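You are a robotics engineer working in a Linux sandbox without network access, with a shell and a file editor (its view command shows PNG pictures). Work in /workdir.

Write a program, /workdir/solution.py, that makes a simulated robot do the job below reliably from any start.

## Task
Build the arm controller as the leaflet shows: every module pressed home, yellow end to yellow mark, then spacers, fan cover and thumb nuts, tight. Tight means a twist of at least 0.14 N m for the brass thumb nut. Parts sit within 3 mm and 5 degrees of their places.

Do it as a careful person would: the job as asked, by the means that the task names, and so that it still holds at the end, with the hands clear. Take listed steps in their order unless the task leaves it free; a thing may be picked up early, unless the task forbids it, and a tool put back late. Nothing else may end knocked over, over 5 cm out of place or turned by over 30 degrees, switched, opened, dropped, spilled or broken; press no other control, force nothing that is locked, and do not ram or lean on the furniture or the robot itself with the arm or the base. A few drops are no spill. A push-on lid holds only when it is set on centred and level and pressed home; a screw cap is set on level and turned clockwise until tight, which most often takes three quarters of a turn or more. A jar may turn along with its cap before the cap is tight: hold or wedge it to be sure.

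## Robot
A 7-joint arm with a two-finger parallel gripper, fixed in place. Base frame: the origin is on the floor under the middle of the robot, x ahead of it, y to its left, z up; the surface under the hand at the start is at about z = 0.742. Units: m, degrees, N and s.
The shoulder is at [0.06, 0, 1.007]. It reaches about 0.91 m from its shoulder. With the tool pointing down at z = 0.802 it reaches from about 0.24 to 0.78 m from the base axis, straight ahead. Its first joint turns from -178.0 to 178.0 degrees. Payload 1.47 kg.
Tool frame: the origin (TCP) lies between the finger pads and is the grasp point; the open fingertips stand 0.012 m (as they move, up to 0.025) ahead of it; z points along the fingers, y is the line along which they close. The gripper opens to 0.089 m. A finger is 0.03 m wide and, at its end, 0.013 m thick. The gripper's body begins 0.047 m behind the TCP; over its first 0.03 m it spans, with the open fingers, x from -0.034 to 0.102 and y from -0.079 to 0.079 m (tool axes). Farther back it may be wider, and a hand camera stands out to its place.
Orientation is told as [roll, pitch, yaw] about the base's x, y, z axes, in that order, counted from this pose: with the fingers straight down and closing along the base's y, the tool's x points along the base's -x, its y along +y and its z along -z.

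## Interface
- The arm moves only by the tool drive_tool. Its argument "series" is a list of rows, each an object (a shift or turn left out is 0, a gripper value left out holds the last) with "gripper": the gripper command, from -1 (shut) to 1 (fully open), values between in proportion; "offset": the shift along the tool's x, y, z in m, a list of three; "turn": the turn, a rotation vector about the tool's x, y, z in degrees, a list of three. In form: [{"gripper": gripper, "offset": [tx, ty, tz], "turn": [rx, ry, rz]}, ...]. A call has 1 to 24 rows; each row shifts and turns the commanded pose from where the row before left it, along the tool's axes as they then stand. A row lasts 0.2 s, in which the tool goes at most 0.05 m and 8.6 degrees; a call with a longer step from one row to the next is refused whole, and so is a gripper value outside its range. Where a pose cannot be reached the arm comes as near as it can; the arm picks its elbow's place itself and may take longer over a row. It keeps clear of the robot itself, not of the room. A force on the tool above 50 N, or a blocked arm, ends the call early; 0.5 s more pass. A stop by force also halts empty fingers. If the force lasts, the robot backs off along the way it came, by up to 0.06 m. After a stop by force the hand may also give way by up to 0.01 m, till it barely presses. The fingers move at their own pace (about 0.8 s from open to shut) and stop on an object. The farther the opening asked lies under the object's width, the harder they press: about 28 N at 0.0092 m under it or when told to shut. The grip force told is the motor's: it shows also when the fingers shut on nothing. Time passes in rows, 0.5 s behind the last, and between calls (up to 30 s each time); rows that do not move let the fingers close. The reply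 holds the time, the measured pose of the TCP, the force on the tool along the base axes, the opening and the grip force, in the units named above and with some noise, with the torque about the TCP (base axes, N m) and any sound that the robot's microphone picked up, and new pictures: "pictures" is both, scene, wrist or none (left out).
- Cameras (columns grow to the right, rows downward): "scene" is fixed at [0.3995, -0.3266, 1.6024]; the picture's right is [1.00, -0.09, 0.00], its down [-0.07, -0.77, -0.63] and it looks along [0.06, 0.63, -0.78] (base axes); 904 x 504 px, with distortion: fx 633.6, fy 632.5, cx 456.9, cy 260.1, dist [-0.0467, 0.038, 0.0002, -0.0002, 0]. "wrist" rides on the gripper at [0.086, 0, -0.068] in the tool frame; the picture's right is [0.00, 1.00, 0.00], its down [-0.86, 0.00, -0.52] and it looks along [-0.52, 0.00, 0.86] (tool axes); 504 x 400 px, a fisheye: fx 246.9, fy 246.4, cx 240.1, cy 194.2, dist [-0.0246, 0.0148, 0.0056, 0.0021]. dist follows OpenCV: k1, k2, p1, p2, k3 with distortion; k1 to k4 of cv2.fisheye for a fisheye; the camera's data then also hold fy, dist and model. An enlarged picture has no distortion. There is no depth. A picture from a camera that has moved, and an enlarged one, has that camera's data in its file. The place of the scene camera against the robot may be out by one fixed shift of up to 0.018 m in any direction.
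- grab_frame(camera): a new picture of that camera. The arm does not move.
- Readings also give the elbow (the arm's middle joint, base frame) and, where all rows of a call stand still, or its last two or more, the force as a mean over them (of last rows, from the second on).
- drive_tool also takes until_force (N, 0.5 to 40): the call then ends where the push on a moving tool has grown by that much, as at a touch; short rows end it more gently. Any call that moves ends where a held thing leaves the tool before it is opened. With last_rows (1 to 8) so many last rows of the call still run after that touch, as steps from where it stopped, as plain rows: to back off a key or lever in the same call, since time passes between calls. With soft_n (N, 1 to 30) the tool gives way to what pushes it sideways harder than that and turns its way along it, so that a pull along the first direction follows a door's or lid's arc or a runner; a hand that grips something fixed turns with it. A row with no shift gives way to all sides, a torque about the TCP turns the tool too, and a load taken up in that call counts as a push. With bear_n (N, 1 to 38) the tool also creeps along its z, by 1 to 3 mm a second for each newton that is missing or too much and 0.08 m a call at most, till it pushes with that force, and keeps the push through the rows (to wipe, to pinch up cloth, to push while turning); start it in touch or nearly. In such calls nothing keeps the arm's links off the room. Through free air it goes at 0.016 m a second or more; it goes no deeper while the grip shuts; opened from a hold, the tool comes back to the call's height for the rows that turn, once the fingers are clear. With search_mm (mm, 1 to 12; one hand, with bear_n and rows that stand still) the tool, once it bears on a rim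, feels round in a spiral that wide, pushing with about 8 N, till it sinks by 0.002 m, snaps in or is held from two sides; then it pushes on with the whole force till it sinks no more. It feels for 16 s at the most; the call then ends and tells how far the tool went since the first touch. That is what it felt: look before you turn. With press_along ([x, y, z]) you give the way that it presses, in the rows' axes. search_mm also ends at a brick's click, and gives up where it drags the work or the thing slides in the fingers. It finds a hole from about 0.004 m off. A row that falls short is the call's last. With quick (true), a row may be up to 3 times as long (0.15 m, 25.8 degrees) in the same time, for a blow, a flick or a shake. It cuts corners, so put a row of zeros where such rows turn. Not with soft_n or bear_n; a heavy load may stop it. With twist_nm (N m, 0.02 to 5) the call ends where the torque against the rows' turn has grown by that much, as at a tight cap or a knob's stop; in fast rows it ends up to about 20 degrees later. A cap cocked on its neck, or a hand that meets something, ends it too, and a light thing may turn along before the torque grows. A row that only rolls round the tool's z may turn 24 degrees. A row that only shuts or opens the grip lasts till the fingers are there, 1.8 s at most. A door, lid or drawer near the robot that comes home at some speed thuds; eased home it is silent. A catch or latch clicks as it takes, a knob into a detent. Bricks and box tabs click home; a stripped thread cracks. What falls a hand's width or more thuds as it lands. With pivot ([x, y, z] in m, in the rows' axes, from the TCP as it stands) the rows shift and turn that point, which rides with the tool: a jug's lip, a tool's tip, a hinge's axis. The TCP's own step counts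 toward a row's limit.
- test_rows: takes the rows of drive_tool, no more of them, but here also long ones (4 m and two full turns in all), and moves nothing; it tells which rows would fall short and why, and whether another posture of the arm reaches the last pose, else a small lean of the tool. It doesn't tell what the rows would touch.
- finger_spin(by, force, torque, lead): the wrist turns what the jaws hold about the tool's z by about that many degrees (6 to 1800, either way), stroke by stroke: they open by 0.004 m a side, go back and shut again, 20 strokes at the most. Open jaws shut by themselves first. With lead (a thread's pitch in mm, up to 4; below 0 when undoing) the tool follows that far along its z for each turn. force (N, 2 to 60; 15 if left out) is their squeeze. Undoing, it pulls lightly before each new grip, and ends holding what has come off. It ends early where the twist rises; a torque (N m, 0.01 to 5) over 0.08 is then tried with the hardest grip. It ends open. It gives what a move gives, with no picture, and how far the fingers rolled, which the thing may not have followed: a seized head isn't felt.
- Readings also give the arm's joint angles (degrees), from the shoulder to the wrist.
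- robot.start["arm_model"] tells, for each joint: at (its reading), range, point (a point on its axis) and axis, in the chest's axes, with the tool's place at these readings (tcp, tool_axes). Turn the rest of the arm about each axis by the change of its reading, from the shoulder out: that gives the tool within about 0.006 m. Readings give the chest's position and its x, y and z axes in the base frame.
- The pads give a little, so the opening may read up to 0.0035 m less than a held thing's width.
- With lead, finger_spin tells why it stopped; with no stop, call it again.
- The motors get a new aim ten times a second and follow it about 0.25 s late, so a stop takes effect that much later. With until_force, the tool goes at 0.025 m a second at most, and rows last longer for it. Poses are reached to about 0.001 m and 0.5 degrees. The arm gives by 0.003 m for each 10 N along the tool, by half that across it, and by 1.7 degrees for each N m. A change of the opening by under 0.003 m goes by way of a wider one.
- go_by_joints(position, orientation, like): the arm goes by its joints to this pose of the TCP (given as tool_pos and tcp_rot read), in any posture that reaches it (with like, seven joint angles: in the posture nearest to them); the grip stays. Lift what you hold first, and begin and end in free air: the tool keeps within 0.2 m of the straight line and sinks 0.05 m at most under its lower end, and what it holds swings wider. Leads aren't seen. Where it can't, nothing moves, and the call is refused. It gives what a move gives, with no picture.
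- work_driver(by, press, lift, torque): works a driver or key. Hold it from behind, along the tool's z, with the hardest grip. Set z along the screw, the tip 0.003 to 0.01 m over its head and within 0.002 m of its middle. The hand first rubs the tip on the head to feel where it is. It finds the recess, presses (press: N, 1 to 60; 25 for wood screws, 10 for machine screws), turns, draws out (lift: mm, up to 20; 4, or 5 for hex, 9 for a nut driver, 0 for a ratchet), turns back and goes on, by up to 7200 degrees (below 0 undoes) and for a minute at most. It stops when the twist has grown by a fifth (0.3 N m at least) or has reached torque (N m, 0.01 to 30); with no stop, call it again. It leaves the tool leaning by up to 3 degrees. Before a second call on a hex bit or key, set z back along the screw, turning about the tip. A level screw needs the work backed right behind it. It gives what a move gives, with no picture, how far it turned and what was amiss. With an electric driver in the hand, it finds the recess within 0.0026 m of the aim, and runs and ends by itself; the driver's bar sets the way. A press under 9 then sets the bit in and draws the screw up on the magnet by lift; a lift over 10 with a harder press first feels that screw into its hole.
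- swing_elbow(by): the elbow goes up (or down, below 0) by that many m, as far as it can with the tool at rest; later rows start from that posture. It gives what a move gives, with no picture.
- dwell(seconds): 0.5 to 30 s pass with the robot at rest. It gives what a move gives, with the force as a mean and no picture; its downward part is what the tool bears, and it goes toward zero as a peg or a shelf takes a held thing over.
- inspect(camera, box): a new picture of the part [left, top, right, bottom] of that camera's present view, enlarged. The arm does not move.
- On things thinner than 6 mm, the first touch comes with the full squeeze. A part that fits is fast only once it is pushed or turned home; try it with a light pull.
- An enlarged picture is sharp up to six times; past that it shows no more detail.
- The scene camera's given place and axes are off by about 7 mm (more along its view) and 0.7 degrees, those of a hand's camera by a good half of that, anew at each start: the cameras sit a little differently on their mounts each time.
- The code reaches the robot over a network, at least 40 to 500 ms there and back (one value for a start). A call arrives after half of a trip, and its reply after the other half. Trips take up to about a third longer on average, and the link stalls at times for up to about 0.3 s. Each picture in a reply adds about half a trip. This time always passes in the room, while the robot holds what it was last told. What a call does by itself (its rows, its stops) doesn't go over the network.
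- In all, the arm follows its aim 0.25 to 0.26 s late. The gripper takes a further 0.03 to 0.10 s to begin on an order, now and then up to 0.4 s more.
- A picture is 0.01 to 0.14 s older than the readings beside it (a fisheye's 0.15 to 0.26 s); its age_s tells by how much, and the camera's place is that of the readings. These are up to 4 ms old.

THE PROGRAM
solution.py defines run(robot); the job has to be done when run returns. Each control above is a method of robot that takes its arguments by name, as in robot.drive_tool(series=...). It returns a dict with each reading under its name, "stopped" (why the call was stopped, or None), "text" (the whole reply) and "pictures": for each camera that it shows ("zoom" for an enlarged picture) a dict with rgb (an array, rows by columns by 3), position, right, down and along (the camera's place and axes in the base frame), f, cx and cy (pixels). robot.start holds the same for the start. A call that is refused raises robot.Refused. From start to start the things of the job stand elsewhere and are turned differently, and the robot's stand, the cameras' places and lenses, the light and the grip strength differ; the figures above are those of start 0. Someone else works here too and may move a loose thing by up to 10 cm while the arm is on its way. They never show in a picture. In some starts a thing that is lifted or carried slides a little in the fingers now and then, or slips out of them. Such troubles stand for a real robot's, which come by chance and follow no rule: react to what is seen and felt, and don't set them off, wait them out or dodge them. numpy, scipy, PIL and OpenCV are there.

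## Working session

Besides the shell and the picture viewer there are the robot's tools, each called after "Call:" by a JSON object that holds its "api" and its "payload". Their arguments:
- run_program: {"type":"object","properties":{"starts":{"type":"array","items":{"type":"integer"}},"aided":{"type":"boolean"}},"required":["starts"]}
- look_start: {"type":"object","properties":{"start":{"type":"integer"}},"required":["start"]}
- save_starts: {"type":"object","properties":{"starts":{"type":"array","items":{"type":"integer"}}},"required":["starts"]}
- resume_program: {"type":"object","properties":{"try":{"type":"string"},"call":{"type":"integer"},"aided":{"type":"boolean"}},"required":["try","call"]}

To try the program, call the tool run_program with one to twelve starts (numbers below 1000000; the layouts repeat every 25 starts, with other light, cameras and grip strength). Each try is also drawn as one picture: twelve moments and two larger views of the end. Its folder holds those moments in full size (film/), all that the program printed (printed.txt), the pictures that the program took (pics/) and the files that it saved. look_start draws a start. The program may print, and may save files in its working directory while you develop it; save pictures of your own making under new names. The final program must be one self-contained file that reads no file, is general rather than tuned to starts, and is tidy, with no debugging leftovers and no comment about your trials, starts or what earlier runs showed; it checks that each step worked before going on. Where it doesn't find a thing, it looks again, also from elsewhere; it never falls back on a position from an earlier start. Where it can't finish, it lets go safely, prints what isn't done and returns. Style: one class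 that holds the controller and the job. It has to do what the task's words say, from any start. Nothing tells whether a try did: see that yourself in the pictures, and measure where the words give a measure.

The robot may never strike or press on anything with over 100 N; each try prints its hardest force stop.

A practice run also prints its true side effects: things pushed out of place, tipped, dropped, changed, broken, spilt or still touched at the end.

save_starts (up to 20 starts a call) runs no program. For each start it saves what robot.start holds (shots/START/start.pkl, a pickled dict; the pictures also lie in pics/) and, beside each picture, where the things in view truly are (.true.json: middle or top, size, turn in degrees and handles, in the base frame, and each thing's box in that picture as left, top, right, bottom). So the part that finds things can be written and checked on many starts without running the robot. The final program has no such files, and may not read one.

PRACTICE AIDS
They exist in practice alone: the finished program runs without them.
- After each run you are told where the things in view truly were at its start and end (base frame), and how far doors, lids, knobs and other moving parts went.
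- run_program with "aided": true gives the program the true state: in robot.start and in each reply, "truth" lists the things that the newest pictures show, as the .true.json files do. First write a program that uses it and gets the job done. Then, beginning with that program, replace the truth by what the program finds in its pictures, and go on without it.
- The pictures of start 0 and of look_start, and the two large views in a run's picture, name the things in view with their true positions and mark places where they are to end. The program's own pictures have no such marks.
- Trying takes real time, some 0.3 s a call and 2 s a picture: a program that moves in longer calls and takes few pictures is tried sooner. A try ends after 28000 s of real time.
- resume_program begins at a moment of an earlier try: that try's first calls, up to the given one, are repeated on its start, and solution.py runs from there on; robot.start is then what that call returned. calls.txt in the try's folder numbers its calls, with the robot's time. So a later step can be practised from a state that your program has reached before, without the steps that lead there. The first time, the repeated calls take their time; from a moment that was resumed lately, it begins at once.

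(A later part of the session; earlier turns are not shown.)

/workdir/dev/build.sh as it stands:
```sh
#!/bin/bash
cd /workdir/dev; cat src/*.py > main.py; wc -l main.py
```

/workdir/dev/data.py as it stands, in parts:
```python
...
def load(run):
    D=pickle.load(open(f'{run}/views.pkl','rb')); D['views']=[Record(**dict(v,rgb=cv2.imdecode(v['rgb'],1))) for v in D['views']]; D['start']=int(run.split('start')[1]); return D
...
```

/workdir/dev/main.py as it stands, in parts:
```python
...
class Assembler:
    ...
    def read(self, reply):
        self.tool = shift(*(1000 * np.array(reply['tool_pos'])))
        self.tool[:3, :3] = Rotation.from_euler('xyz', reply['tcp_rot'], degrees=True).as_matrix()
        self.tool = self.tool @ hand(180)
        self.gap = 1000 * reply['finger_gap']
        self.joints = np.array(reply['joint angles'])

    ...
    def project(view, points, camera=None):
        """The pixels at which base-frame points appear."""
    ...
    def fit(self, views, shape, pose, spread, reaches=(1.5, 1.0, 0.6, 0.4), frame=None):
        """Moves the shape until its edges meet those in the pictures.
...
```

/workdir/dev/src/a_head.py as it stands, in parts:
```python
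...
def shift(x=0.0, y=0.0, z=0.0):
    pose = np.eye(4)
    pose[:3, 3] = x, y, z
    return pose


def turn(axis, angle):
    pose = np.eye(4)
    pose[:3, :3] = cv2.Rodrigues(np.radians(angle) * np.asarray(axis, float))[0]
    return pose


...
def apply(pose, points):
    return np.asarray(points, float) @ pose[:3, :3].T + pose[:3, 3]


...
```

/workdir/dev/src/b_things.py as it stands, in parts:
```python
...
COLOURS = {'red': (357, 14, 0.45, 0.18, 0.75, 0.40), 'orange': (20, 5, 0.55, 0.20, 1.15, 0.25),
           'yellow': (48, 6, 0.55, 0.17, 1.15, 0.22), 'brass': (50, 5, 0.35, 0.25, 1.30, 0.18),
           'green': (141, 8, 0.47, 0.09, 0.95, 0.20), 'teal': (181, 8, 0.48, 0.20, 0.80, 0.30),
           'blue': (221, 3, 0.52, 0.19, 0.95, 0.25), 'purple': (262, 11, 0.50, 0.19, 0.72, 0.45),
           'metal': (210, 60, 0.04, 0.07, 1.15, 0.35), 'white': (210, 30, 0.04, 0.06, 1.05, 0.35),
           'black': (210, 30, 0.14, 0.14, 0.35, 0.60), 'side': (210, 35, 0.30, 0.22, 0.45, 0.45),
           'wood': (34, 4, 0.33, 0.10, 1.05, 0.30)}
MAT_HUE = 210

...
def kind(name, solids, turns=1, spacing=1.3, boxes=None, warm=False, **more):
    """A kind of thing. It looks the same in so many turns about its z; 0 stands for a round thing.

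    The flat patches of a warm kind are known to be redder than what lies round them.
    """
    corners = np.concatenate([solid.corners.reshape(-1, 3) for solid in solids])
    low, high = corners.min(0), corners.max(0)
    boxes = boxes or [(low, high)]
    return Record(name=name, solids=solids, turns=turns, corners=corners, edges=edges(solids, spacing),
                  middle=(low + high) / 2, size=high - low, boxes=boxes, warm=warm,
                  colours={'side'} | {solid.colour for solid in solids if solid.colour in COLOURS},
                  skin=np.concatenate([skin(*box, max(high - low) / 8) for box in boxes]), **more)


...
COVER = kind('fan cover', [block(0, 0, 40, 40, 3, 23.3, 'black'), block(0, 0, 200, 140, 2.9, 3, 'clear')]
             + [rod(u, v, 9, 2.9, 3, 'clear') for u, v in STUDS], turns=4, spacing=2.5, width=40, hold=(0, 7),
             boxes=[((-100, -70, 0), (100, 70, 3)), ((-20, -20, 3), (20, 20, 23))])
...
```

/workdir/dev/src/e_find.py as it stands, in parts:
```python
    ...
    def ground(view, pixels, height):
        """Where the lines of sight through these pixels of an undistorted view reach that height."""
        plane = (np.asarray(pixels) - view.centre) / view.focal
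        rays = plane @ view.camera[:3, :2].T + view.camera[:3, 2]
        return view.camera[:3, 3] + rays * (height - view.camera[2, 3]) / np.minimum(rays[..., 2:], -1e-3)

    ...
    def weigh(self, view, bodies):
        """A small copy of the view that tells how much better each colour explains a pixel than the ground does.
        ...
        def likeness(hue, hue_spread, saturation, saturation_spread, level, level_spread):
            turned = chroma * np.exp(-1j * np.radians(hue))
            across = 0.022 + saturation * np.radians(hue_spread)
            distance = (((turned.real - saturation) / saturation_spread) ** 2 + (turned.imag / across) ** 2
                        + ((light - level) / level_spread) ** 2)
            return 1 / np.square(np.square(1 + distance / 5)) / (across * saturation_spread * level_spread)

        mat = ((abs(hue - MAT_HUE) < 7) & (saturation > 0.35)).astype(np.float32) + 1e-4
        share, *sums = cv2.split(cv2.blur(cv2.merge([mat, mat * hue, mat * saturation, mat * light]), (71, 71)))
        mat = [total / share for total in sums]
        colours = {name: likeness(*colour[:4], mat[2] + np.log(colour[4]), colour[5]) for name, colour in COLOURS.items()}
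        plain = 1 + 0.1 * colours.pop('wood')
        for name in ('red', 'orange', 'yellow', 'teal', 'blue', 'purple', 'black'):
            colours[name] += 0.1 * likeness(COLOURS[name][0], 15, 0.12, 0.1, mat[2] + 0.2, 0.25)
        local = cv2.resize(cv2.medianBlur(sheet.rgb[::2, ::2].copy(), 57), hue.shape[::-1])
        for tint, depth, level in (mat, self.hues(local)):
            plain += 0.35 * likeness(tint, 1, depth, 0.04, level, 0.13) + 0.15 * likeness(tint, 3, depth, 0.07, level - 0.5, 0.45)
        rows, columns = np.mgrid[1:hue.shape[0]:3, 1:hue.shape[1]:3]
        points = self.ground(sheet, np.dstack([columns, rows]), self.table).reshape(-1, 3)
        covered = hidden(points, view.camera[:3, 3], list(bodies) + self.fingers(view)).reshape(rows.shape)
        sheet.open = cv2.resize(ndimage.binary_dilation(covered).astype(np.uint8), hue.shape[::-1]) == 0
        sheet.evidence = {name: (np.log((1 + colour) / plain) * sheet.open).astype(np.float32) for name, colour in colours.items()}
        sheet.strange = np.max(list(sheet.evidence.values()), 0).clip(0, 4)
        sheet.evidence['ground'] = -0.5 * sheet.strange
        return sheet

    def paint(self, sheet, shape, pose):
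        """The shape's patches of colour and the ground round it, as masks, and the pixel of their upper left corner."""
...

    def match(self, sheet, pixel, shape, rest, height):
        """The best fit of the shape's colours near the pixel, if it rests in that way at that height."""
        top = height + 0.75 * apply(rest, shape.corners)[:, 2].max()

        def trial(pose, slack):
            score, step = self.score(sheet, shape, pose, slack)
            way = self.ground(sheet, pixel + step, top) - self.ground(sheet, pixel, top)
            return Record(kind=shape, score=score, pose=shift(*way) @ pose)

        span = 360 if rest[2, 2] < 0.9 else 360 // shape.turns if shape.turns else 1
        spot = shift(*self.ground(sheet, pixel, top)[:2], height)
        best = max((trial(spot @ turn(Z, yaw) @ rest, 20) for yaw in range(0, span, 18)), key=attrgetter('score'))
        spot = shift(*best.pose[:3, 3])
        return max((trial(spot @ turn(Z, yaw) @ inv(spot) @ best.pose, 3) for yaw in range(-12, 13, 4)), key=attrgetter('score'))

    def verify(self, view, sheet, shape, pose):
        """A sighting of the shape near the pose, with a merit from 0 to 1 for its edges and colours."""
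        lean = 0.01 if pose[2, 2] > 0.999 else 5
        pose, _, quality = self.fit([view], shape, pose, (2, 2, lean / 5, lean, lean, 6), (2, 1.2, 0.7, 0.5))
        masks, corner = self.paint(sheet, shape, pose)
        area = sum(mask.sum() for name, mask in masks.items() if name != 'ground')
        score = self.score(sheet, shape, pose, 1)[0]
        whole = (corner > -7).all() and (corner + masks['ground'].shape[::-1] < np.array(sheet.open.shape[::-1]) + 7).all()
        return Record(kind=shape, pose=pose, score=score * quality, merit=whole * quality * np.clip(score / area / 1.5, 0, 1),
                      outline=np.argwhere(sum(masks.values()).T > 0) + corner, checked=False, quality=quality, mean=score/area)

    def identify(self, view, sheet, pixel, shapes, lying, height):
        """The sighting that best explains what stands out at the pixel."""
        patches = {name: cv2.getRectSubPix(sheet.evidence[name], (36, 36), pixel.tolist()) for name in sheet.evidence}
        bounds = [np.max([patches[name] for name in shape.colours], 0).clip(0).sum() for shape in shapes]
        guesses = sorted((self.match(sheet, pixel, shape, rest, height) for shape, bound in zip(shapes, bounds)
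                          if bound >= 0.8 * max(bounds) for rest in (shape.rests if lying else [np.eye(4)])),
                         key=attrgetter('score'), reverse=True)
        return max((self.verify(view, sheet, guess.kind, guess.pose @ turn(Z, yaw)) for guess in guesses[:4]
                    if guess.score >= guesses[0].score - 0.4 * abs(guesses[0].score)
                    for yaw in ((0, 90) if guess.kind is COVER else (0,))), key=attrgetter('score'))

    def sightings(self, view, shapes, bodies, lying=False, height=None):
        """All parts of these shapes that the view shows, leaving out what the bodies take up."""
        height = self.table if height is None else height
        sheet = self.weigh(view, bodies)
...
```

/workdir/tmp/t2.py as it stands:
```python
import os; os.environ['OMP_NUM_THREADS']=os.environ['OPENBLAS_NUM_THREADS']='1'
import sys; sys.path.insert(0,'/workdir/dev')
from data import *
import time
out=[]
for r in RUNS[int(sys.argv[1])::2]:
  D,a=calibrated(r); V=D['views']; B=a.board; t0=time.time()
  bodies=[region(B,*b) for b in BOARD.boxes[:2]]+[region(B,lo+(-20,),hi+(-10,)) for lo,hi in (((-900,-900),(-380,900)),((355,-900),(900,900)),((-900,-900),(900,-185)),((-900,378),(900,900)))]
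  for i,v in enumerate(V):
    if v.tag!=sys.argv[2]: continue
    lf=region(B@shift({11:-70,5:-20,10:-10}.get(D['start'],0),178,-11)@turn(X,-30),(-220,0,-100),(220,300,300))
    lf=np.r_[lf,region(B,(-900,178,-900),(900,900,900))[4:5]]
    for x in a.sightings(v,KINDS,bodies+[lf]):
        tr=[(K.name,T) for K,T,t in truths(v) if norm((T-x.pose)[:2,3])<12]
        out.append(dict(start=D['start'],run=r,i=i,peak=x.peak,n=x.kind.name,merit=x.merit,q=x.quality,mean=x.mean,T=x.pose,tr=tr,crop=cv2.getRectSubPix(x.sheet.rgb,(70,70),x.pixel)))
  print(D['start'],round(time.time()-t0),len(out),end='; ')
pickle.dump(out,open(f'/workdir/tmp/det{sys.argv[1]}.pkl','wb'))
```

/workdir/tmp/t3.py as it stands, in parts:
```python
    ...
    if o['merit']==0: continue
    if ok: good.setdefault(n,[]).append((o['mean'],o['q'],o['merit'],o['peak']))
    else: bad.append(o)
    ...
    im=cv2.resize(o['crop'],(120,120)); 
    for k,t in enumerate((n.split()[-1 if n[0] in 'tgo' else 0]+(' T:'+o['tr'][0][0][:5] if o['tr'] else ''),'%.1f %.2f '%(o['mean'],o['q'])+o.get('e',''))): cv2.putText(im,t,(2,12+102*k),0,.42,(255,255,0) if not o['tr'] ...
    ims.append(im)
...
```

View /workdir/tmp/m.png

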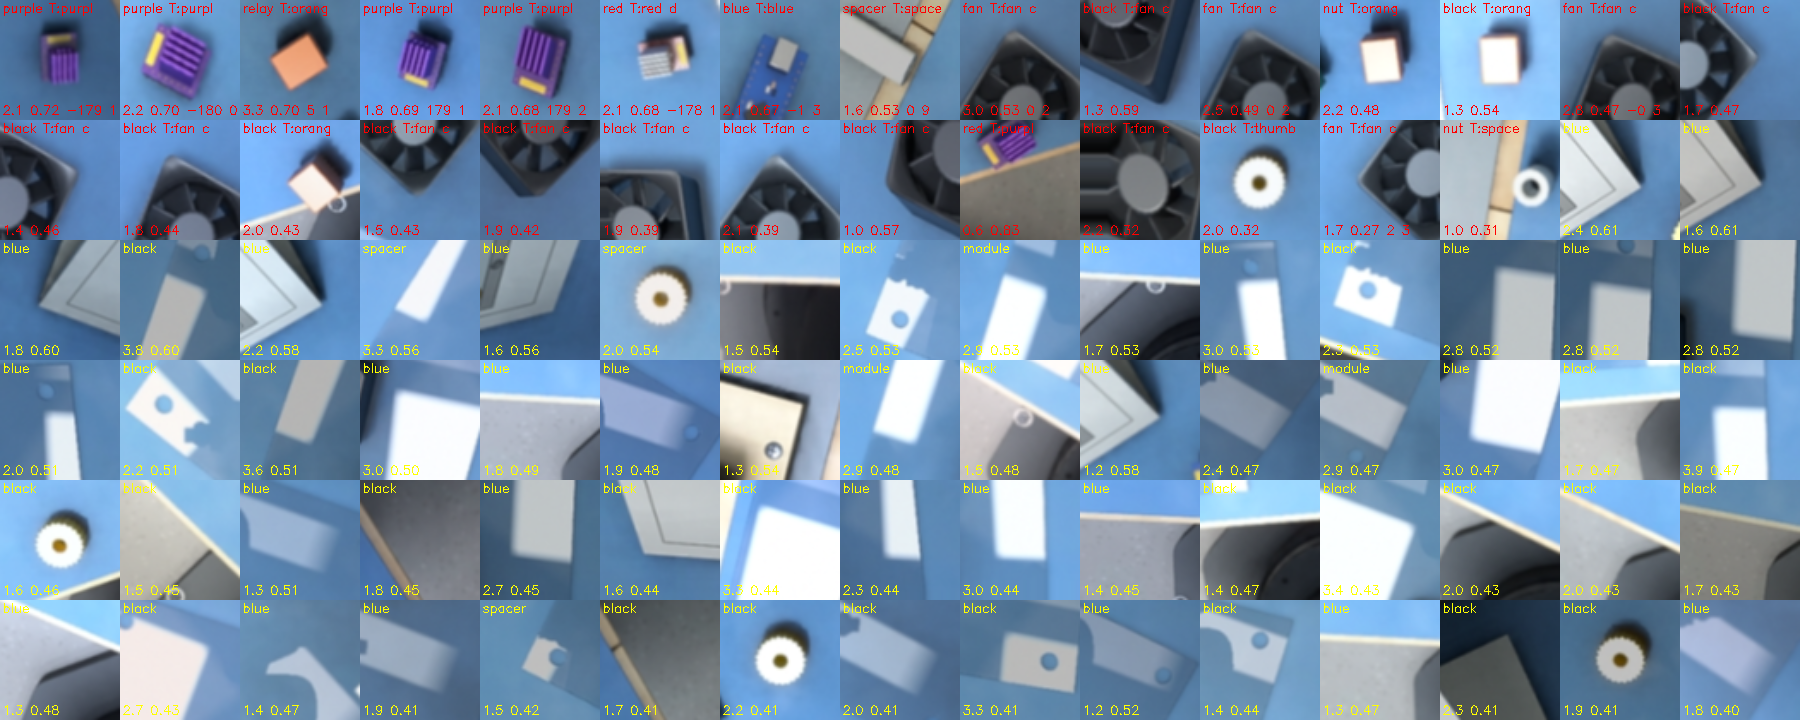

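```bash
cd /workdir; python3 - <<'E'
s=open('dev/src/e_find.py').read()
s=s.replace("""        for name in ('red', 'orange', 'yellow', 'teal', 'blue', 'purple', 'black'):
            colours[name] += 0.1 * likeness(COLOURS[name][0], 15, 0.12, 0.1, mat[2] + 0.2, 0.25)
""","""        for name, share in GLOSS.items():
            colours[name] += share * likeness(COLOURS[name][0], 15, 0.07, 0.09, mat[2] + 0.25, 0.2)
""")
s=s.replace("""        best = max((trial(spot @ turn(Z, yaw) @ rest, 20) for yaw in range(0, span, 18)), key=attrgetter('score'))
        spot = shift(*best.pose[:3, 3])
        return max((trial(spot @ turn(Z, yaw) @ inv(spot) @ best.pose, 3) for yaw in range(-12, 13, 4)), key=attrgetter('score'))
""","""        best = max((trial(spot @ turn(Z, yaw) @ rest, int(10 + shape.width / 2)) for yaw in range(0, span, 15)),
                   key=attrgetter('score'))
        spot = shift(*best.pose[:3, 3])
        yaws = [side + yaw for side in range(0, span, 180) for yaw in (-8, -4, 0, 4, 8)]
        return max((trial(spot @ turn(Z, yaw) @ inv(spot) @ best.pose, 5) for yaw in yaws), key=attrgetter('score'))
""").replace("int(10 + shape.width / 2)","int(12 + shape.width / 2)")
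s=s.replace("bound >= 0.8 * max(bounds)","bound >= 0.7 * max(bounds)")
s=s.replace("""        return max((self.verify(view, sheet, guess.kind, guess.pose @ turn(Z, yaw)) for guess in guesses[:4]
                    if guess.score >= guesses[0].score - 0.4 * abs(guesses[0].score)
""","""        return max((self.verify(view, sheet, guess.kind, guess.pose @ turn(Z, yaw)) for guess in guesses[:5]
                    if guess.score >= guesses[0].score - 0.5 * abs(guesses[0].score)
""").replace("score=score * quality,","score=score * quality ** 2,")
open('dev/src/e_find.py','w').write(s)
s=open('dev/src/b_things.py').read()
s=s.replace("MAT_HUE = 210","# How often glare bleaches a colour.\nGLOSS = {'red': 0.1, 'orange': 0.15, 'yellow': 0.15, 'brass': 0.3, 'teal': 0.05, 'blue': 0.1, 'purple': 0.05, 'black': 0.05}\nMAT_HUE = 210")
open('dev/src/b_things.py','w').write(s)
E
dev/build.sh; python3 tmp/t2.py 0 tile & python3 tmp/t2.py 1 tile; wait; python3 tmp/t3.py; cp tmp/m.png tmp/m2.png;  python3 tmp/t2.py 0 hover & python3 tmp/t2.py 1 hover; wait; python3 tmp/t3.py; python3 -c "
import cv2,numpy as np
cv2.imwrite('/workdir/tmp/m.png',np.vstack([cv2.imread('/workdir/tmp/m2.png')[:360],cv2.imread('/workdir/tmp/m.png')[:480]]))"
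```

```text
681 main.py
2 34 88; 4 35 187; 6 38 295; 8 45 422; 11 33 516; 26 42 631; 0 39 105; 3 38 215; 5 38 332; 7 45 446; 10 42 560; 12 31 647; 9 39 746; 
spacer 84 mean [1.51 2.48 3.33] q [0.62 0.79 0.88] merit [0.62 0.79 0.88] peak 0.43
thumb nut 93 mean [2.1  2.77 3.56] q [0.72 0.81 0.86] merit [0.72 0.81 0.86] peak 0.76
orange relay 43 mean [1.31 2.04 3.63] q [0.68 0.82 0.93] merit [0.68 0.82 0.91] peak 0.31
fan cover 16 mean [1.61 2.01 2.7 ] q [0.69 0.72 0.77] merit [0.69 0.72 0.77] peak 0.39
blue processor 27 mean [1.59 1.79 2.15] q [0.83 0.87 0.91] merit [0.83 0.87 0.91] peak 0.5
green plug 39 mean [2.97 3.31 4.03] q [0.59 0.65 0.76] merit [0.59 0.65 0.76] peak 0.74
purple driver 41 mean [1.8  2.03 2.41] q [0.78 0.82 0.88] merit [0.78 0.82 0.88] peak 0.28
red driver 42 mean [2.1  2.61 3.1 ] q [0.78 0.82 0.9 ] merit [0.78 0.82 0.9 ] peak 0.79
teal power module 26 mean [2.53 3.   3.29] q [0.74 0.78 0.83] merit [0.74 0.78 0.83] peak 0.64
black radio module 25 mean [2.28 2.86 3.26] q [0.78 0.85 0.93] merit [0.78 0.85 0.93] peak 0.8
404 404
2 21 60; 4 23 131; 6 17 180; 8 19 251; 11 19 322; 26 30 407; 0 20 51; 3 22 120; 5 19 184; 7 23 261; 10 21 335; 12 24 395; 9 18 452; 
blue processor 17 mean [0.49 1.57 2.43] q [0.71 0.77 0.91] merit [0.3  0.68 0.87] peak 0.45
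thumb nut 19 mean [1.31 1.48 2.89] q [0.67 0.7  0.8 ] merit [0.67 0.7  0.77] peak 0.67
green plug 31 mean [1.12 1.49 3.29] q [0.55 0.66 0.81] merit [0.55 0.63 0.81] peak 0.24
purple driver 33 mean [0.42 1.1  1.86] q [0.75 0.81 0.91] merit [0.22 0.58 0.91] peak 0.27
black radio module 22 mean [0.25 0.92 2.64] q [0.65 0.75 0.86] merit [0.15 0.44 0.82] peak 0.22
orange relay 36 mean [1.2  2.03 2.64] q [0.61 0.7  0.81] merit [0.59 0.67 0.81] peak 0.34
teal power module 16 mean [2.24 2.35 2.88] q [0.7  0.73 0.86] merit [0.7  0.73 0.86] peak 0.58
red driver 27 mean [0.43 1.5  2.4 ] q [0.64 0.79 0.91] merit [0.19 0.72 0.91] peak 0.25
spacer 56 mean [0.18 1.52 2.34] q [0.61 0.68 0.76] merit [0.11 0.66 0.75] peak 0.22
fan cover 13 mean [0.88 1.06 1.52] q [0.53 0.62 0.75] merit [0.46 0.52 0.68] peak 0.36
105 105
```

View /workdir/tmp/m.png

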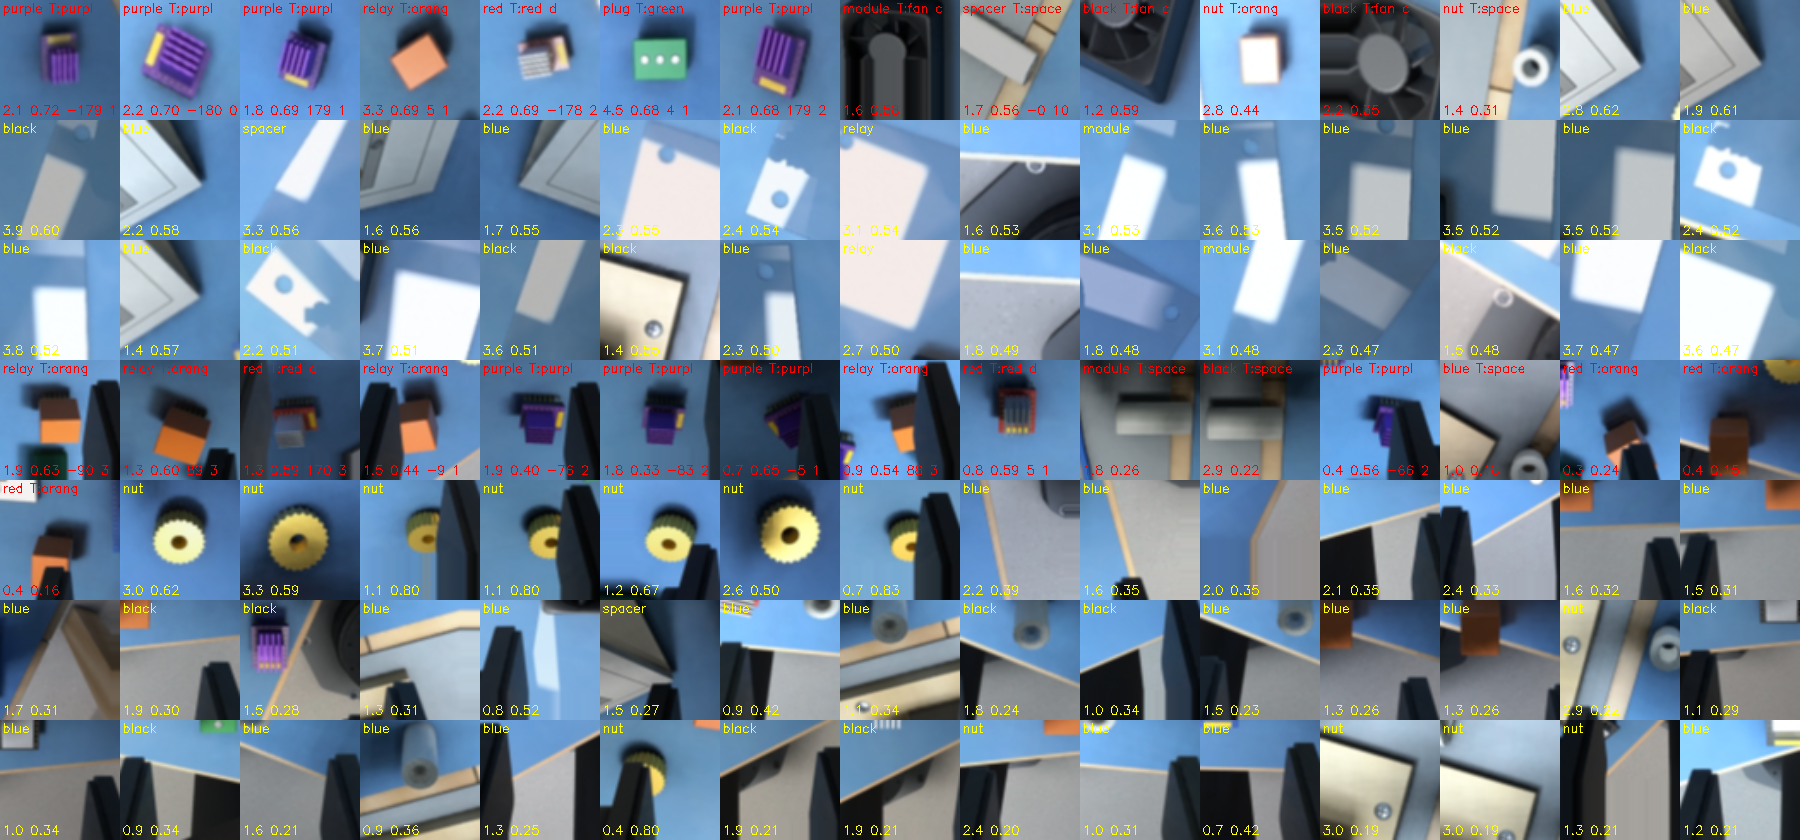

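```bash
cd /workdir; python3 - <<'E'
import pickle,numpy as np
st=pickle.load(open('shots/0/start.pkl','rb')); m=st['arm_model']; print(m['range'],m['at'],m['axis'][6],m['tool_axes']); print(st['text'][:900])
E
cat dev/e7.py | head -70; ls runs; grep -n "finger_spin\|search_mm" runs/0{07,08,09,10}*/trace.txt | cut -c1-420 | head -20
```

```text
[[-175.0, 175.0], [-116.0, 118.0], [-175.0, 175.0], [-3.0, 181.0], [-175.0, 175.0], [-95.0, 178.0], [-175.0, 175.0]] [83.64, -0.58, 0.34, 97.09, 0.0, 83.49, -96.02] [0.0, 0.0, -1.0] [[-1.0, 0.0, 0.0], [0.0, 1.0, 0.0], [0.0, 0.0, -1.0]]
t: 0.0
tool_pos: [0.1098, 0.472, 1.092]
tcp_rot: [0.0, 0.0, 0.0]
wrist_force: [-0.1, -0.1, -0.4]
moment: [-0.02, 0.04, 0.0]
finger_gap: 0.0888
gripper_force: 0.0
joint angles: [83.6, -0.6, 0.3, 97.1, 0.0, 83.5, -96.0]
elbow: [0.0633, 0.0494, 1.3029]
chest position: [0.0001, 0.0001, 1.007]
chest axes: [[1.0, 0.0, 0.0], [0.0, 1.0, 0.0], [0.0, 0.0, 1.0]]
import sys; sys.path.insert(0,'/workdir/dev')
from fit import *
from kin import Kin
def run(robot):
    t0=time.time(); print('wall',time.strftime('%X'))
    d=Dev(robot); d.scene=s=robot.start['pictures']['scene']; k=Kin(robot.start)
    p=np.array([.40,.12,1.03]); ray=p+[0,0,.1]-s['position']; ray/=np.linalg.norm(ray)
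    z=np.array([0,0,-1.]); z-=ray*(z@ray); z/=np.linalg.norm(z); print('tool z',z)
    for name,ax in (('side',1),('front',0)):
        best=None
        for sg in (1,-1):
            R=np.c_[np.cross(sg*ray,z),sg*ray,z] if ax else np.c_[sg*ray,np.cross(z,sg*ray),z]
            P=p+[0,0,.1]+z*.1; q=k.ik(P,R)
            if q is not None and (best is None or abs(q[6])<abs(best[0][6])): best=(q,R)
        q,R=best
        d.call('go_by_joints',position=P.tolist(),orientation=Rot.from_matrix(R@R0).as_euler('xyz',degrees=True).tolist(),like=q.tolist()); d.sync()
        for g in ((.03,) if ax else (.03,.06,.089)):
            d.grip(g); d.call('dwell',seconds=.5); d.zoom(P-z*.11,600,name,cam='scene')
    d.save(); print('wall',time.strftime('%X'))
002_start1
003_start1
004_start1
005_start1
006_start1
007_start1
008_start1
009_start1
010_start10
010_start12
011_start0
011_start2
011_start3
011_start4
011_start5
011_start6
011_start7
011_start8
012_start10
012_start11
012_start12
012_start26
012_start9grep: runs/007*/trace.txt: No such file or directory
grep: runs/008*/trace.txt: No such file or directory
grep: runs/009*/trace.txt: No such file or directory
grep: runs/010*/trace.txt: No such file or directory
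```

```bash
cd /workdir; ls runs/012_start9/pics | head -8; head -12 runs/012_start9/calls.txt; head -12 runs/012_start9/trace.txt; df -h . | tail -1; du -sh runs; python3 - <<'E'
s=open('dev/src/e_find.py').read()
i=s.index("    def match(")
s=s[:i]+'''    def match(self, sheet, pixel, shape, rest, height):
        """Guesses from the colours near the pixel, a quarter turn apart, for a shape resting in that way."""
        top = height + 0.75 * apply(rest, shape.corners)[:, 2].max()

        def best(pose, yaws, slack):
            poses = [shift(*pose[:3, 3]) @ turn(Z, yaw) @ shift(*-pose[:3, 3]) @ pose for yaw in yaws]
            (score, step), pose = max(((self.score(sheet, shape, pose, slack), pose) for pose in poses), key=lambda x: x[0][0])
            way = self.ground(sheet, pixel + step, top) - self.ground(sheet, pixel, top)
            return Record(kind=shape, score=score, pose=shift(*way) @ pose)

        span = 360 if rest[2, 2] < 0.9 else 360 // shape.turns if shape.turns else 1
        rough = best(shift(*self.ground(sheet, pixel, top)[:2], height) @ rest, range(0, span, 15), int(12 + shape.width / 2))
        return [best(rough.pose, range(side - 8, side + 9, 4), 5) for side in range(0, span, 90)]

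    def verify(self, view, sheet, shape, pose):
        """A sighting of the shape near the pose, with a merit from 0 to 1 for its edges and colours."""
        lean = 0.01 if pose[2, 2] > 0.999 else 5
        pose, _, quality = self.fit([view], shape, pose, (2, 2, lean / 5, lean, lean, 6), (2, 1.2, 0.7, 0.5))
        masks, corner = self.paint(sheet, shape, pose)
        pixels = np.argwhere(sum(mask for name, mask in masks.items() if name != 'ground').T) + corner
        shown = ndimage.map_coordinates(sheet.open, pixels.T[::-1], order=0)
        score = max(0, self.score(sheet, shape, pose, 1)[0])
        merit = (shown.mean() > 0.7) * quality * min(1, score / (1 + shown.sum()))
        return Record(kind=shape, pose=pose, pixels=pixels, score=score * quality ** 2, merit=merit, view=view)

    def identify(self, view, sheet, pixel, shapes, lying, height):
        """The sighting that best explains what stands out at the pixel; it is sure if no other comes near."""
        patches = {name: cv2.getRectSubPix(sheet.evidence[name], (36, 36), pixel.tolist()) for name in sheet.evidence}
        bounds = [np.max([patches[name] for name in shape.colours], 0).clip(0).sum() for shape in shapes]
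        guesses = sorted((guess for shape, bound in zip(shapes, bounds) if bound >= 0.7 * max(bounds)
                          for rest in (shape.rests[1:] if lying else shape.rests[:1])
                          for guess in self.match(sheet, pixel, shape, rest, height)), key=attrgetter('score'), reverse=True)
        return [self.verify(view, sheet, guess.kind, guess.pose) for guess in guesses[:6]
                if guess.score >= guesses[0].score - 0.5 * abs(guesses[0].score)]

    def sightings(self, view, shapes, bodies, fallen=(), height=None):
        """The parts of these shapes that the view shows; those of the fallen shapes need not stand upright."""
        height = self.table if height is None else height
        sheet = self.weigh(view, bodies)
        xx, xy, yy = (ndimage.gaussian_filter(sheet.strange, 11, order) for order in ((0, 2), (1, 1), (2, 0)))
        roundness = 11 ** 2 * (-(xx + yy) / 2 - np.hypot((xx - yy) / 2, xy)) * sheet.open
        found = []
        for _ in range(20):
            _, peak, _, pixel = cv2.minMaxLoc(roundness)
            if peak < 0.2:
                break
            cv2.circle(roundness, pixel, 16, 0, -1)
            guesses = self.identify(view, sheet, np.array(pixel), shapes, False, height)
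            if fallen and max(guess.merit for guess in guesses) < 0.75:
                guesses += self.identify(view, sheet, np.array(pixel), fallen, True, height)
            best, *others = sorted(guesses, key=attrgetter('score'), reverse=True)
            best.lead = 1 - max([other.score for other in others], default=0) / (best.score + 1)
            best.peak=peak; best.pixel=pixel; best.sheet=sheet
            if best.merit > 0.3:
                cv2.fillConvexPoly(roundness, cv2.convexHull(best.pixels), 0)
                found.append(best)
        return found
'''
s=s.replace("        sheet.evidence['ground'] = -0.5 * sheet.strange\n","        sheet.evidence['ground'] = -0.5 * sheet.strange\n        sheet.evidence['yellow'] *= 2\n")
open('dev/src/e_find.py','w').write(s)
s=open('dev/src/b_things.py').read()
s=s.replace("turns=4, spacing=2.5","turns=2, spacing=2.5")
s=s.replace("""    boxes = boxes or [(low, high)]
""","""    falls = [] if boxes else [turn(X, 90), turn(Y, 90), turn(X, 180), turn(X, -90), turn(Y, -90)][:(1, 5, 3)[turns]]
    rests = [np.eye(4)] + [shift(*-apply(fall, (low + high) / 2)[:2], -apply(fall, corners)[:, 2].min()) @ fall for fall in falls]
    boxes = boxes or [(low, high)]
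""").replace("boxes=boxes, warm=warm,","boxes=boxes, rests=rests, warm=warm,")
open('dev/src/b_things.py','w').write(s)
s=open('tmp/t2.py').read().replace("q=x.quality,mean=x.mean","q=x.merit,mean=x.lead"); open('tmp/t2.py','w').write(s)
s=open('tmp/t3.py').read().replace("'%.1f %.2f '","'%.2f %.2f '").replace("'mean'","'lead'").replace("o['lead']","o['mean']"); open('tmp/t3.py','w').write(s)
E
dev/build.sh; python3 tmp/t2.py 0 tile & python3 tmp/t2.py 1 tile; wait; python3 tmp/t3.py; cp tmp/m.png tmp/m2.png;  python3 tmp/t2.py 0 hover & python3 tmp/t2.py 1 hover; wait; python3 tmp/t3.py; python3 -c "
import cv2,numpy as np
cv2.imwrite('/workdir/tmp/m.png',np.vstack([cv2.imread('/workdir/tmp/m2.png')[:240],cv2.imread('/workdir/tmp/m.png')[:240]]))"
```

```text
000_scene.json
000_scene.png
000_wrist.json
000_wrist.png
003_wrist.json
003_wrist.png
004_zoom.json
004_zoom.png
1 3.5 s go_by_joints
2 4.6 s dwell
3 4.7 s grab_frame
4 4.8 s inspect
5 7.3 s go_by_joints
6 8.3 s dwell
7 8.4 s inspect
8 12.8 s go_by_joints
9 13.8 s dwell
10 13.9 s inspect
11 14.8 s go_by_joints
12 17.3 s go_by_joints
1 go_by_joints  t3.5 [441.2, 292.9, 1034.6] [-0.1, 25.1, -142.6] gap 88.7
2 dwell  t4.6 [441.1, 292.8, 1034.9] [-0.1, 25.1, -142.5] gap 88.7
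3 grab_frame 
4 inspect box=[139, 67, 341, 269]
5 go_by_joints  t7.3 [476.2, 327.8, 835.5] [-0.2, -0.2, 134.0] gap 88.7
6 dwell  t8.3 [476.1, 327.8, 835.7] [-0.2, -0.2, 134.1] gap 88.7
7 inspect box=[149, 90, 329, 270]
8 go_by_joints  t12.8 [486.5, 317.9, 835.0] [0.2, 0.0, -46.0] gap 88.7
9 dwell  t13.8 [486.4, 318.0, 835.1] [0.2, 0.0, -46.0] gap 88.7
10 inspect box=[149, 90, 329, 271]
11 go_by_joints  t14.8 [486.4, 317.5, 859.5] [0.2, 0.0, -46.0] gap 88.7
12 go_by_joints  t17.3 [439.2, 281.8, 835.7] [-0.1, 40.0, -136.0] gap 88.7
/dev/vda        252G  1.9G   80G   3% /
442M	runs
684 main.py
2 49 49; 4 53 91; 6 64 135; 8 66 195; 11 57 244; 26 63 300; 0 55 46; 3 57 102; 5 56 145; 7 61 179; 10 58 229; 12 46 268; 9 52 317; 
spacer 79 lead [0.56 0.88 1.  ] q [0.62 0.78 0.89] merit [0.62 0.78 0.89] peak 0.3
thumb nut 13 lead [1. 1. 1.] q [0.78 0.84 0.9 ] merit [0.78 0.84 0.9 ] peak 0.32
orange relay 42 lead [0.42 0.58 0.71] q [0.68 0.82 0.94] merit [0.68 0.82 0.94] peak 0.28
fan cover 19 lead [0.56 0.85 0.91] q [0.66 0.7  0.77] merit [0.66 0.7  0.77] peak 0.39
blue processor 30 lead [0.37 0.51 0.67] q [0.81 0.87 0.9 ] merit [0.81 0.87 0.9 ] peak 0.5
green plug 42 lead [0.83 1.   1.  ] q [0.59 0.66 0.76] merit [0.59 0.66 0.76] peak 0.37
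purple driver 48 lead [0.17 0.32 0.47] q [0.78 0.81 0.88] merit [0.78 0.81 0.88] peak 0.27
red driver 45 lead [0.24 0.33 0.44] q [0.78 0.81 0.9 ] merit [0.78 0.81 0.9 ] peak 0.21
teal power module 29 lead [0.27 0.31 0.43] q [0.74 0.78 0.84] merit [0.74 0.78 0.84] peak 0.24
black radio module 26 lead [0.27 0.3  0.45] q [0.79 0.84 0.92] merit [0.79 0.84 0.92] peak 0.5
244 244
2 29 20; 4 33 42; 6 23 59; 8 27 82; 11 32 110; 26 44 136; 
Still running in the background as job /tmp/bash_jobs.1000/11e1524d67e9 (pid 2962).
```

View /workdir/tmp/m.png

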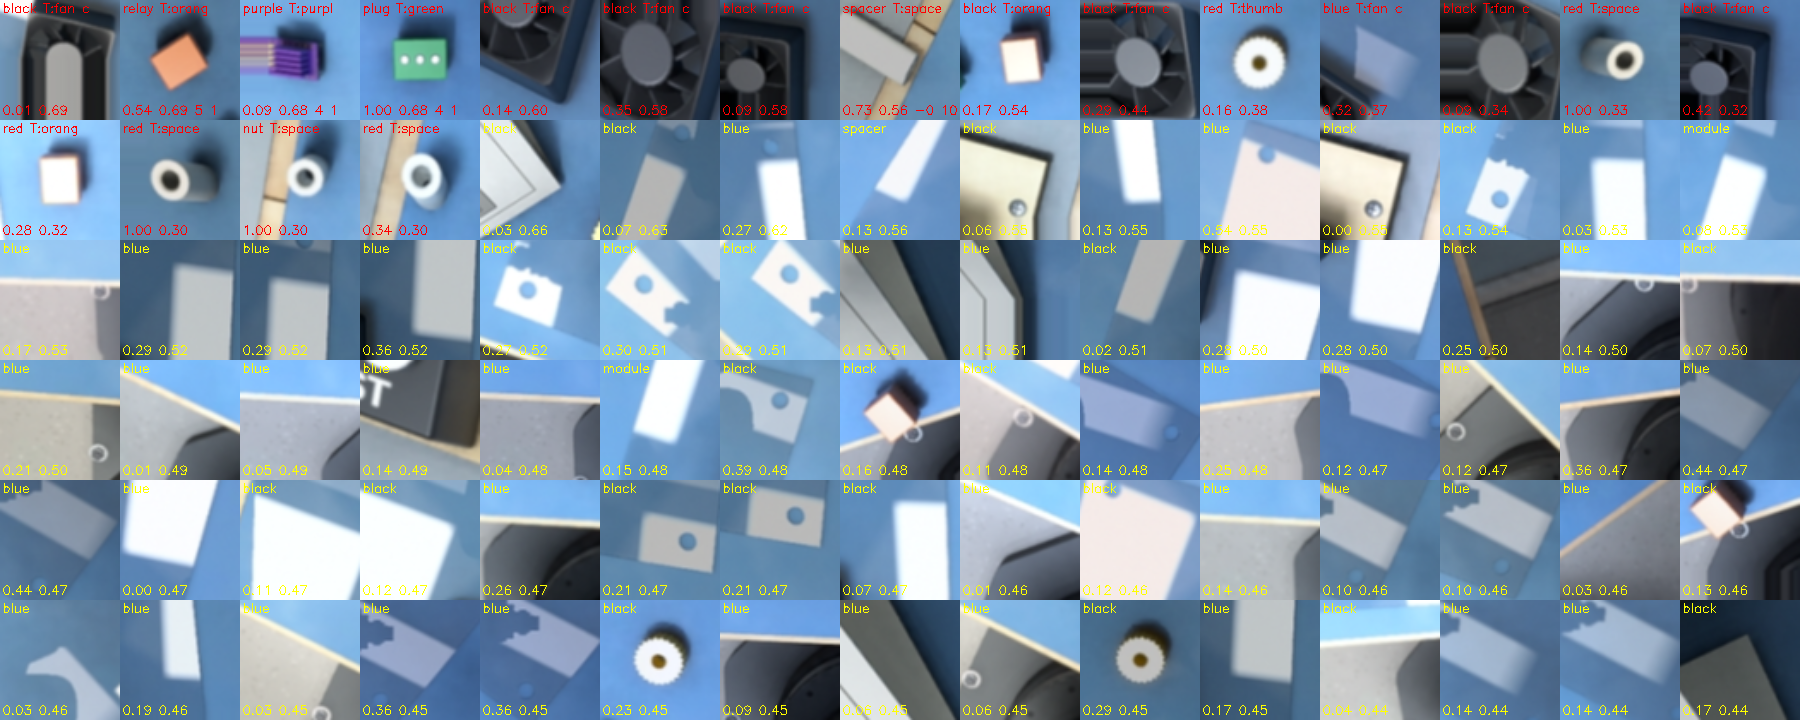

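```bash
cd /workdir; python3 - <<'E'
s=open('dev/src/e_find.py').read()
i=s.index("        sheet.evidence = {name"); j=s.index("    def match(")
s=s[:i]+'''        evidence = np.log((1 + np.array(list(colours.values()))) / plain) * sheet.open
        sheet.strange = evidence.max(0).clip(0, 4)
        layers = np.pad([*evidence, -0.5 * sheet.strange], [(0, 0), (SLACK, SLACK), (SLACK, SLACK)]).astype(np.float32)
        sheet.names = [*colours, 'ground']
        sheet.evidence = np.lib.stride_tricks.sliding_window_view(layers, (2 * SLACK + 1,) * 2, axis=(1, 2))
        return sheet

    def paint(self, sheet, shape, pose, stride=1):
        """The colours and pixels of the shape and of the ground round it."""
        solids = sorted((solid for solid in shape.solids if solid.colour in COLOURS),
                        key=lambda solid: solid.high * np.sign(pose[2, 2] + 0.3))
        pixels = self.project(sheet, apply(pose, np.concatenate([solid.corners for solid in solids], 1)))
        corner = np.floor(pixels.min((0, 1))).astype(int) - 7
        pixels = ((pixels - corner) * 16).astype(np.int32)
        labels, first = np.full(pixels.max((0, 1))[::-1] // 16 + 8, -1, np.int8), 0
        for label, thickness in ((sheet.names.index('ground'), 12), (-1, 5)):
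            cv2.polylines(labels, [cv2.convexHull(pixels.reshape(-1, 2))], True, label, thickness, cv2.LINE_8, 4)
        for solid in solids:
            own = pixels[:, first:first + solid.corners.shape[1]]
            first += own.shape[1]
            for name, points in (('side', own), (solid.colour, own[1] if pose[2, 2] > 0.9 else own)):
                cv2.fillConvexPoly(labels, cv2.convexHull(points.reshape(-1, 2)), sheet.names.index(name), cv2.LINE_8, 4)
        pixels = np.argwhere(labels.T[::stride, ::stride] >= 0) * stride
        return labels.T[tuple(pixels.T)], pixels + corner

    def score(self, sheet, shape, pose, slack):
        """How well the shape's colours fit at the best shift by up to so many pixels, and that shift."""
        stride = 1 if slack < 8 else 2
        labels, pixels = self.paint(sheet, shape, pose, stride)
        columns, rows = pixels.clip(0, np.array(sheet.open.shape[::-1]) - 1).T
        shifts = slice(SLACK - slack, SLACK + slack + 1, stride)
        _, best, _, place = cv2.minMaxLoc(sheet.evidence[..., shifts, shifts][labels, rows, columns].sum(0))
        return best * stride ** 2, np.array(place) * stride - slack

'''+s[j:]
s=s.replace("""        masks, corner = self.paint(sheet, shape, pose)
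        pixels = np.argwhere(sum(mask for name, mask in masks.items() if name != 'ground').T) + corner
""","""        labels, pixels = self.paint(sheet, shape, pose)
        pixels = pixels[labels != sheet.names.index('ground')]
""")
s=s.replace("""        patches = {name: cv2.getRectSubPix(sheet.evidence[name], (36, 36), pixel) for name in sheet.evidence}
""","""        patches = dict(zip(sheet.names, sheet.evidence[:, pixel[1], pixel[0], SLACK - 18:SLACK + 18, SLACK - 18:SLACK + 18]))
""")
open('dev/src/e_find.py','w').write(s)
s=open('dev/src/b_things.py').read().replace("MAT_HUE = 210\n","MAT_HUE = 210\nSLACK = 32\n"); open('dev/src/b_things.py','w').write(s)
E
dev/build.sh; python3 tmp/prof.py | tail -18 | head -12;  python3 tmp/t2.py 0 tile & python3 tmp/t2.py 1 tile; wait; python3 tmp/t3.py; cp tmp/m.png tmp/m2.png;  python3 tmp/t2.py 0 hover & python3 tmp/t2.py 1 hover; wait; python3 tmp/t3.py; python3 -c "
import cv2,numpy as np
cv2.imwrite('/workdir/tmp/m.png',np.vstack([cv2.imread('/workdir/tmp/m2.png')[:240],cv2.imread('/workdir/tmp/m.png')[:240]]))"
```

```text
689 main.py
   Ordered by: internal time
   List reduced from 228 to 12 due to restriction <12>

   ncalls  tottime  percall  cumtime  percall filename:lineno(function)
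     6572    0.861    0.000    2.640    0.000 /workdir/dev/main.py:618(score)
    44675    0.730    0.000    0.730    0.000 {method 'reduce' of 'numpy.ufunc' objects}
     6749    0.369    0.000    1.400    0.000 /workdir/dev/main.py:600(paint)
      100    0.324    0.003    0.324    0.003 /workdir/dev/main.py:572(likeness)
      697    0.244    0.000    0.572    0.001 /workdir/dev/main.py:98(hidden)
      693    0.199    0.000    1.358    0.002 /workdir/dev/main.py:475(find_edges)
      713    0.161    0.000    0.161    0.000 {built-in method scipy.ndimage._nd_image.correlate1d}
    28257    0.161    0.000    0.168    0.000 /workdir/dev/main.py:43(apply)
2 8 55; 4 8 102; 6 8 157; 8 11 217; 11 9 274; 26 11 330; 0 8 52; 3 8 113; 5 8 161; 7 11 208; 10 9 262; 12 8 305; 9 10 357; 
spacer 92 lead [0.43 0.83 1.  ] q [0.63 0.8  0.88] merit [0.63 0.8  0.88] peak 0.25
thumb nut 97 lead [0.78 0.86 1.  ] q [0.73 0.81 0.86] merit [0.73 0.81 0.86] peak 0.62
orange relay 46 lead [0.44 0.61 0.75] q [0.72 0.83 0.94] merit [0.72 0.83 0.94] peak 0.28
fan cover 24 lead [0.47 0.65 0.9 ] q [0.42 0.63 0.75] merit [0.42 0.63 0.75] peak 0.39
blue processor 30 lead [0.35 0.46 0.65] q [0.76 0.85 0.91] merit [0.76 0.85 0.91] peak 0.5
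green plug 43 lead [0.8  0.83 0.91] q [0.62 0.64 0.76] merit [0.62 0.64 0.76] peak 0.37
purple driver 48 lead [0.16 0.28 0.41] q [0.71 0.81 0.87] merit [0.71 0.81 0.87] peak 0.28
red driver 44 lead [0.16 0.31 0.46] q [0.78 0.81 0.9 ] merit [0.78 0.81 0.9 ] peak 0.21
teal power module 29 lead [0.26 0.28 0.41] q [0.74 0.78 0.84] merit [0.74 0.78 0.84] peak 0.21
black radio module 26 lead [0.25 0.29 0.39] q [0.78 0.84 0.92] merit [0.78 0.84 0.92] peak 0.5
208 208
2 4 21; 4 4 47; 6 3 66; 8 4 89; 11 4 119; 26 5 147; 0 4 20; 3 4 50; 5 4 78; 7 5 109; 10 4 139; 12 4 163; 9 3 185; 
blue processor 18 lead [0.41 0.64 0.76] q [0.64 0.7  0.86] merit [0.64 0.7  0.86] peak 0.45
thumb nut 22 lead [0.86 0.89 1.  ] q [0.68 0.71 0.79] merit [0.68 0.71 0.79] peak 0.66
green plug 38 lead [0.79 0.9  0.96] q [0.56 0.67 0.81] merit [0.56 0.67 0.81] peak 0.24
purple driver 31 lead [0.22 0.29 0.54] q [0.79 0.82 0.91] merit [0.79 0.82 0.91] peak 0.47
orange relay 48 lead [0.2  0.51 0.73] q [0.6  0.71 0.81] merit [0.6  0.71 0.81] peak 0.2
black radio module 18 lead [0.31 0.42 0.49] q [0.6  0.74 0.85] merit [0.6  0.74 0.85] peak 0.25
teal power module 16 lead [0.37 0.42 0.5 ] q [0.69 0.72 0.86] merit [0.69 0.72 0.86] peak 0.58
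red driver 29 lead [0.06 0.35 0.45] q [0.74 0.82 0.91] merit [0.74 0.82 0.91] peak 0.45
spacer 63 lead [0.31 0.81 1.  ] q [0.59 0.69 0.77] merit [0.59 0.69 0.77] peak 0.2
fan cover 13 lead [0.39 0.47 0.57] q [0.57 0.61 0.76] merit [0.57 0.61 0.76] peak 0.36
36 36
```

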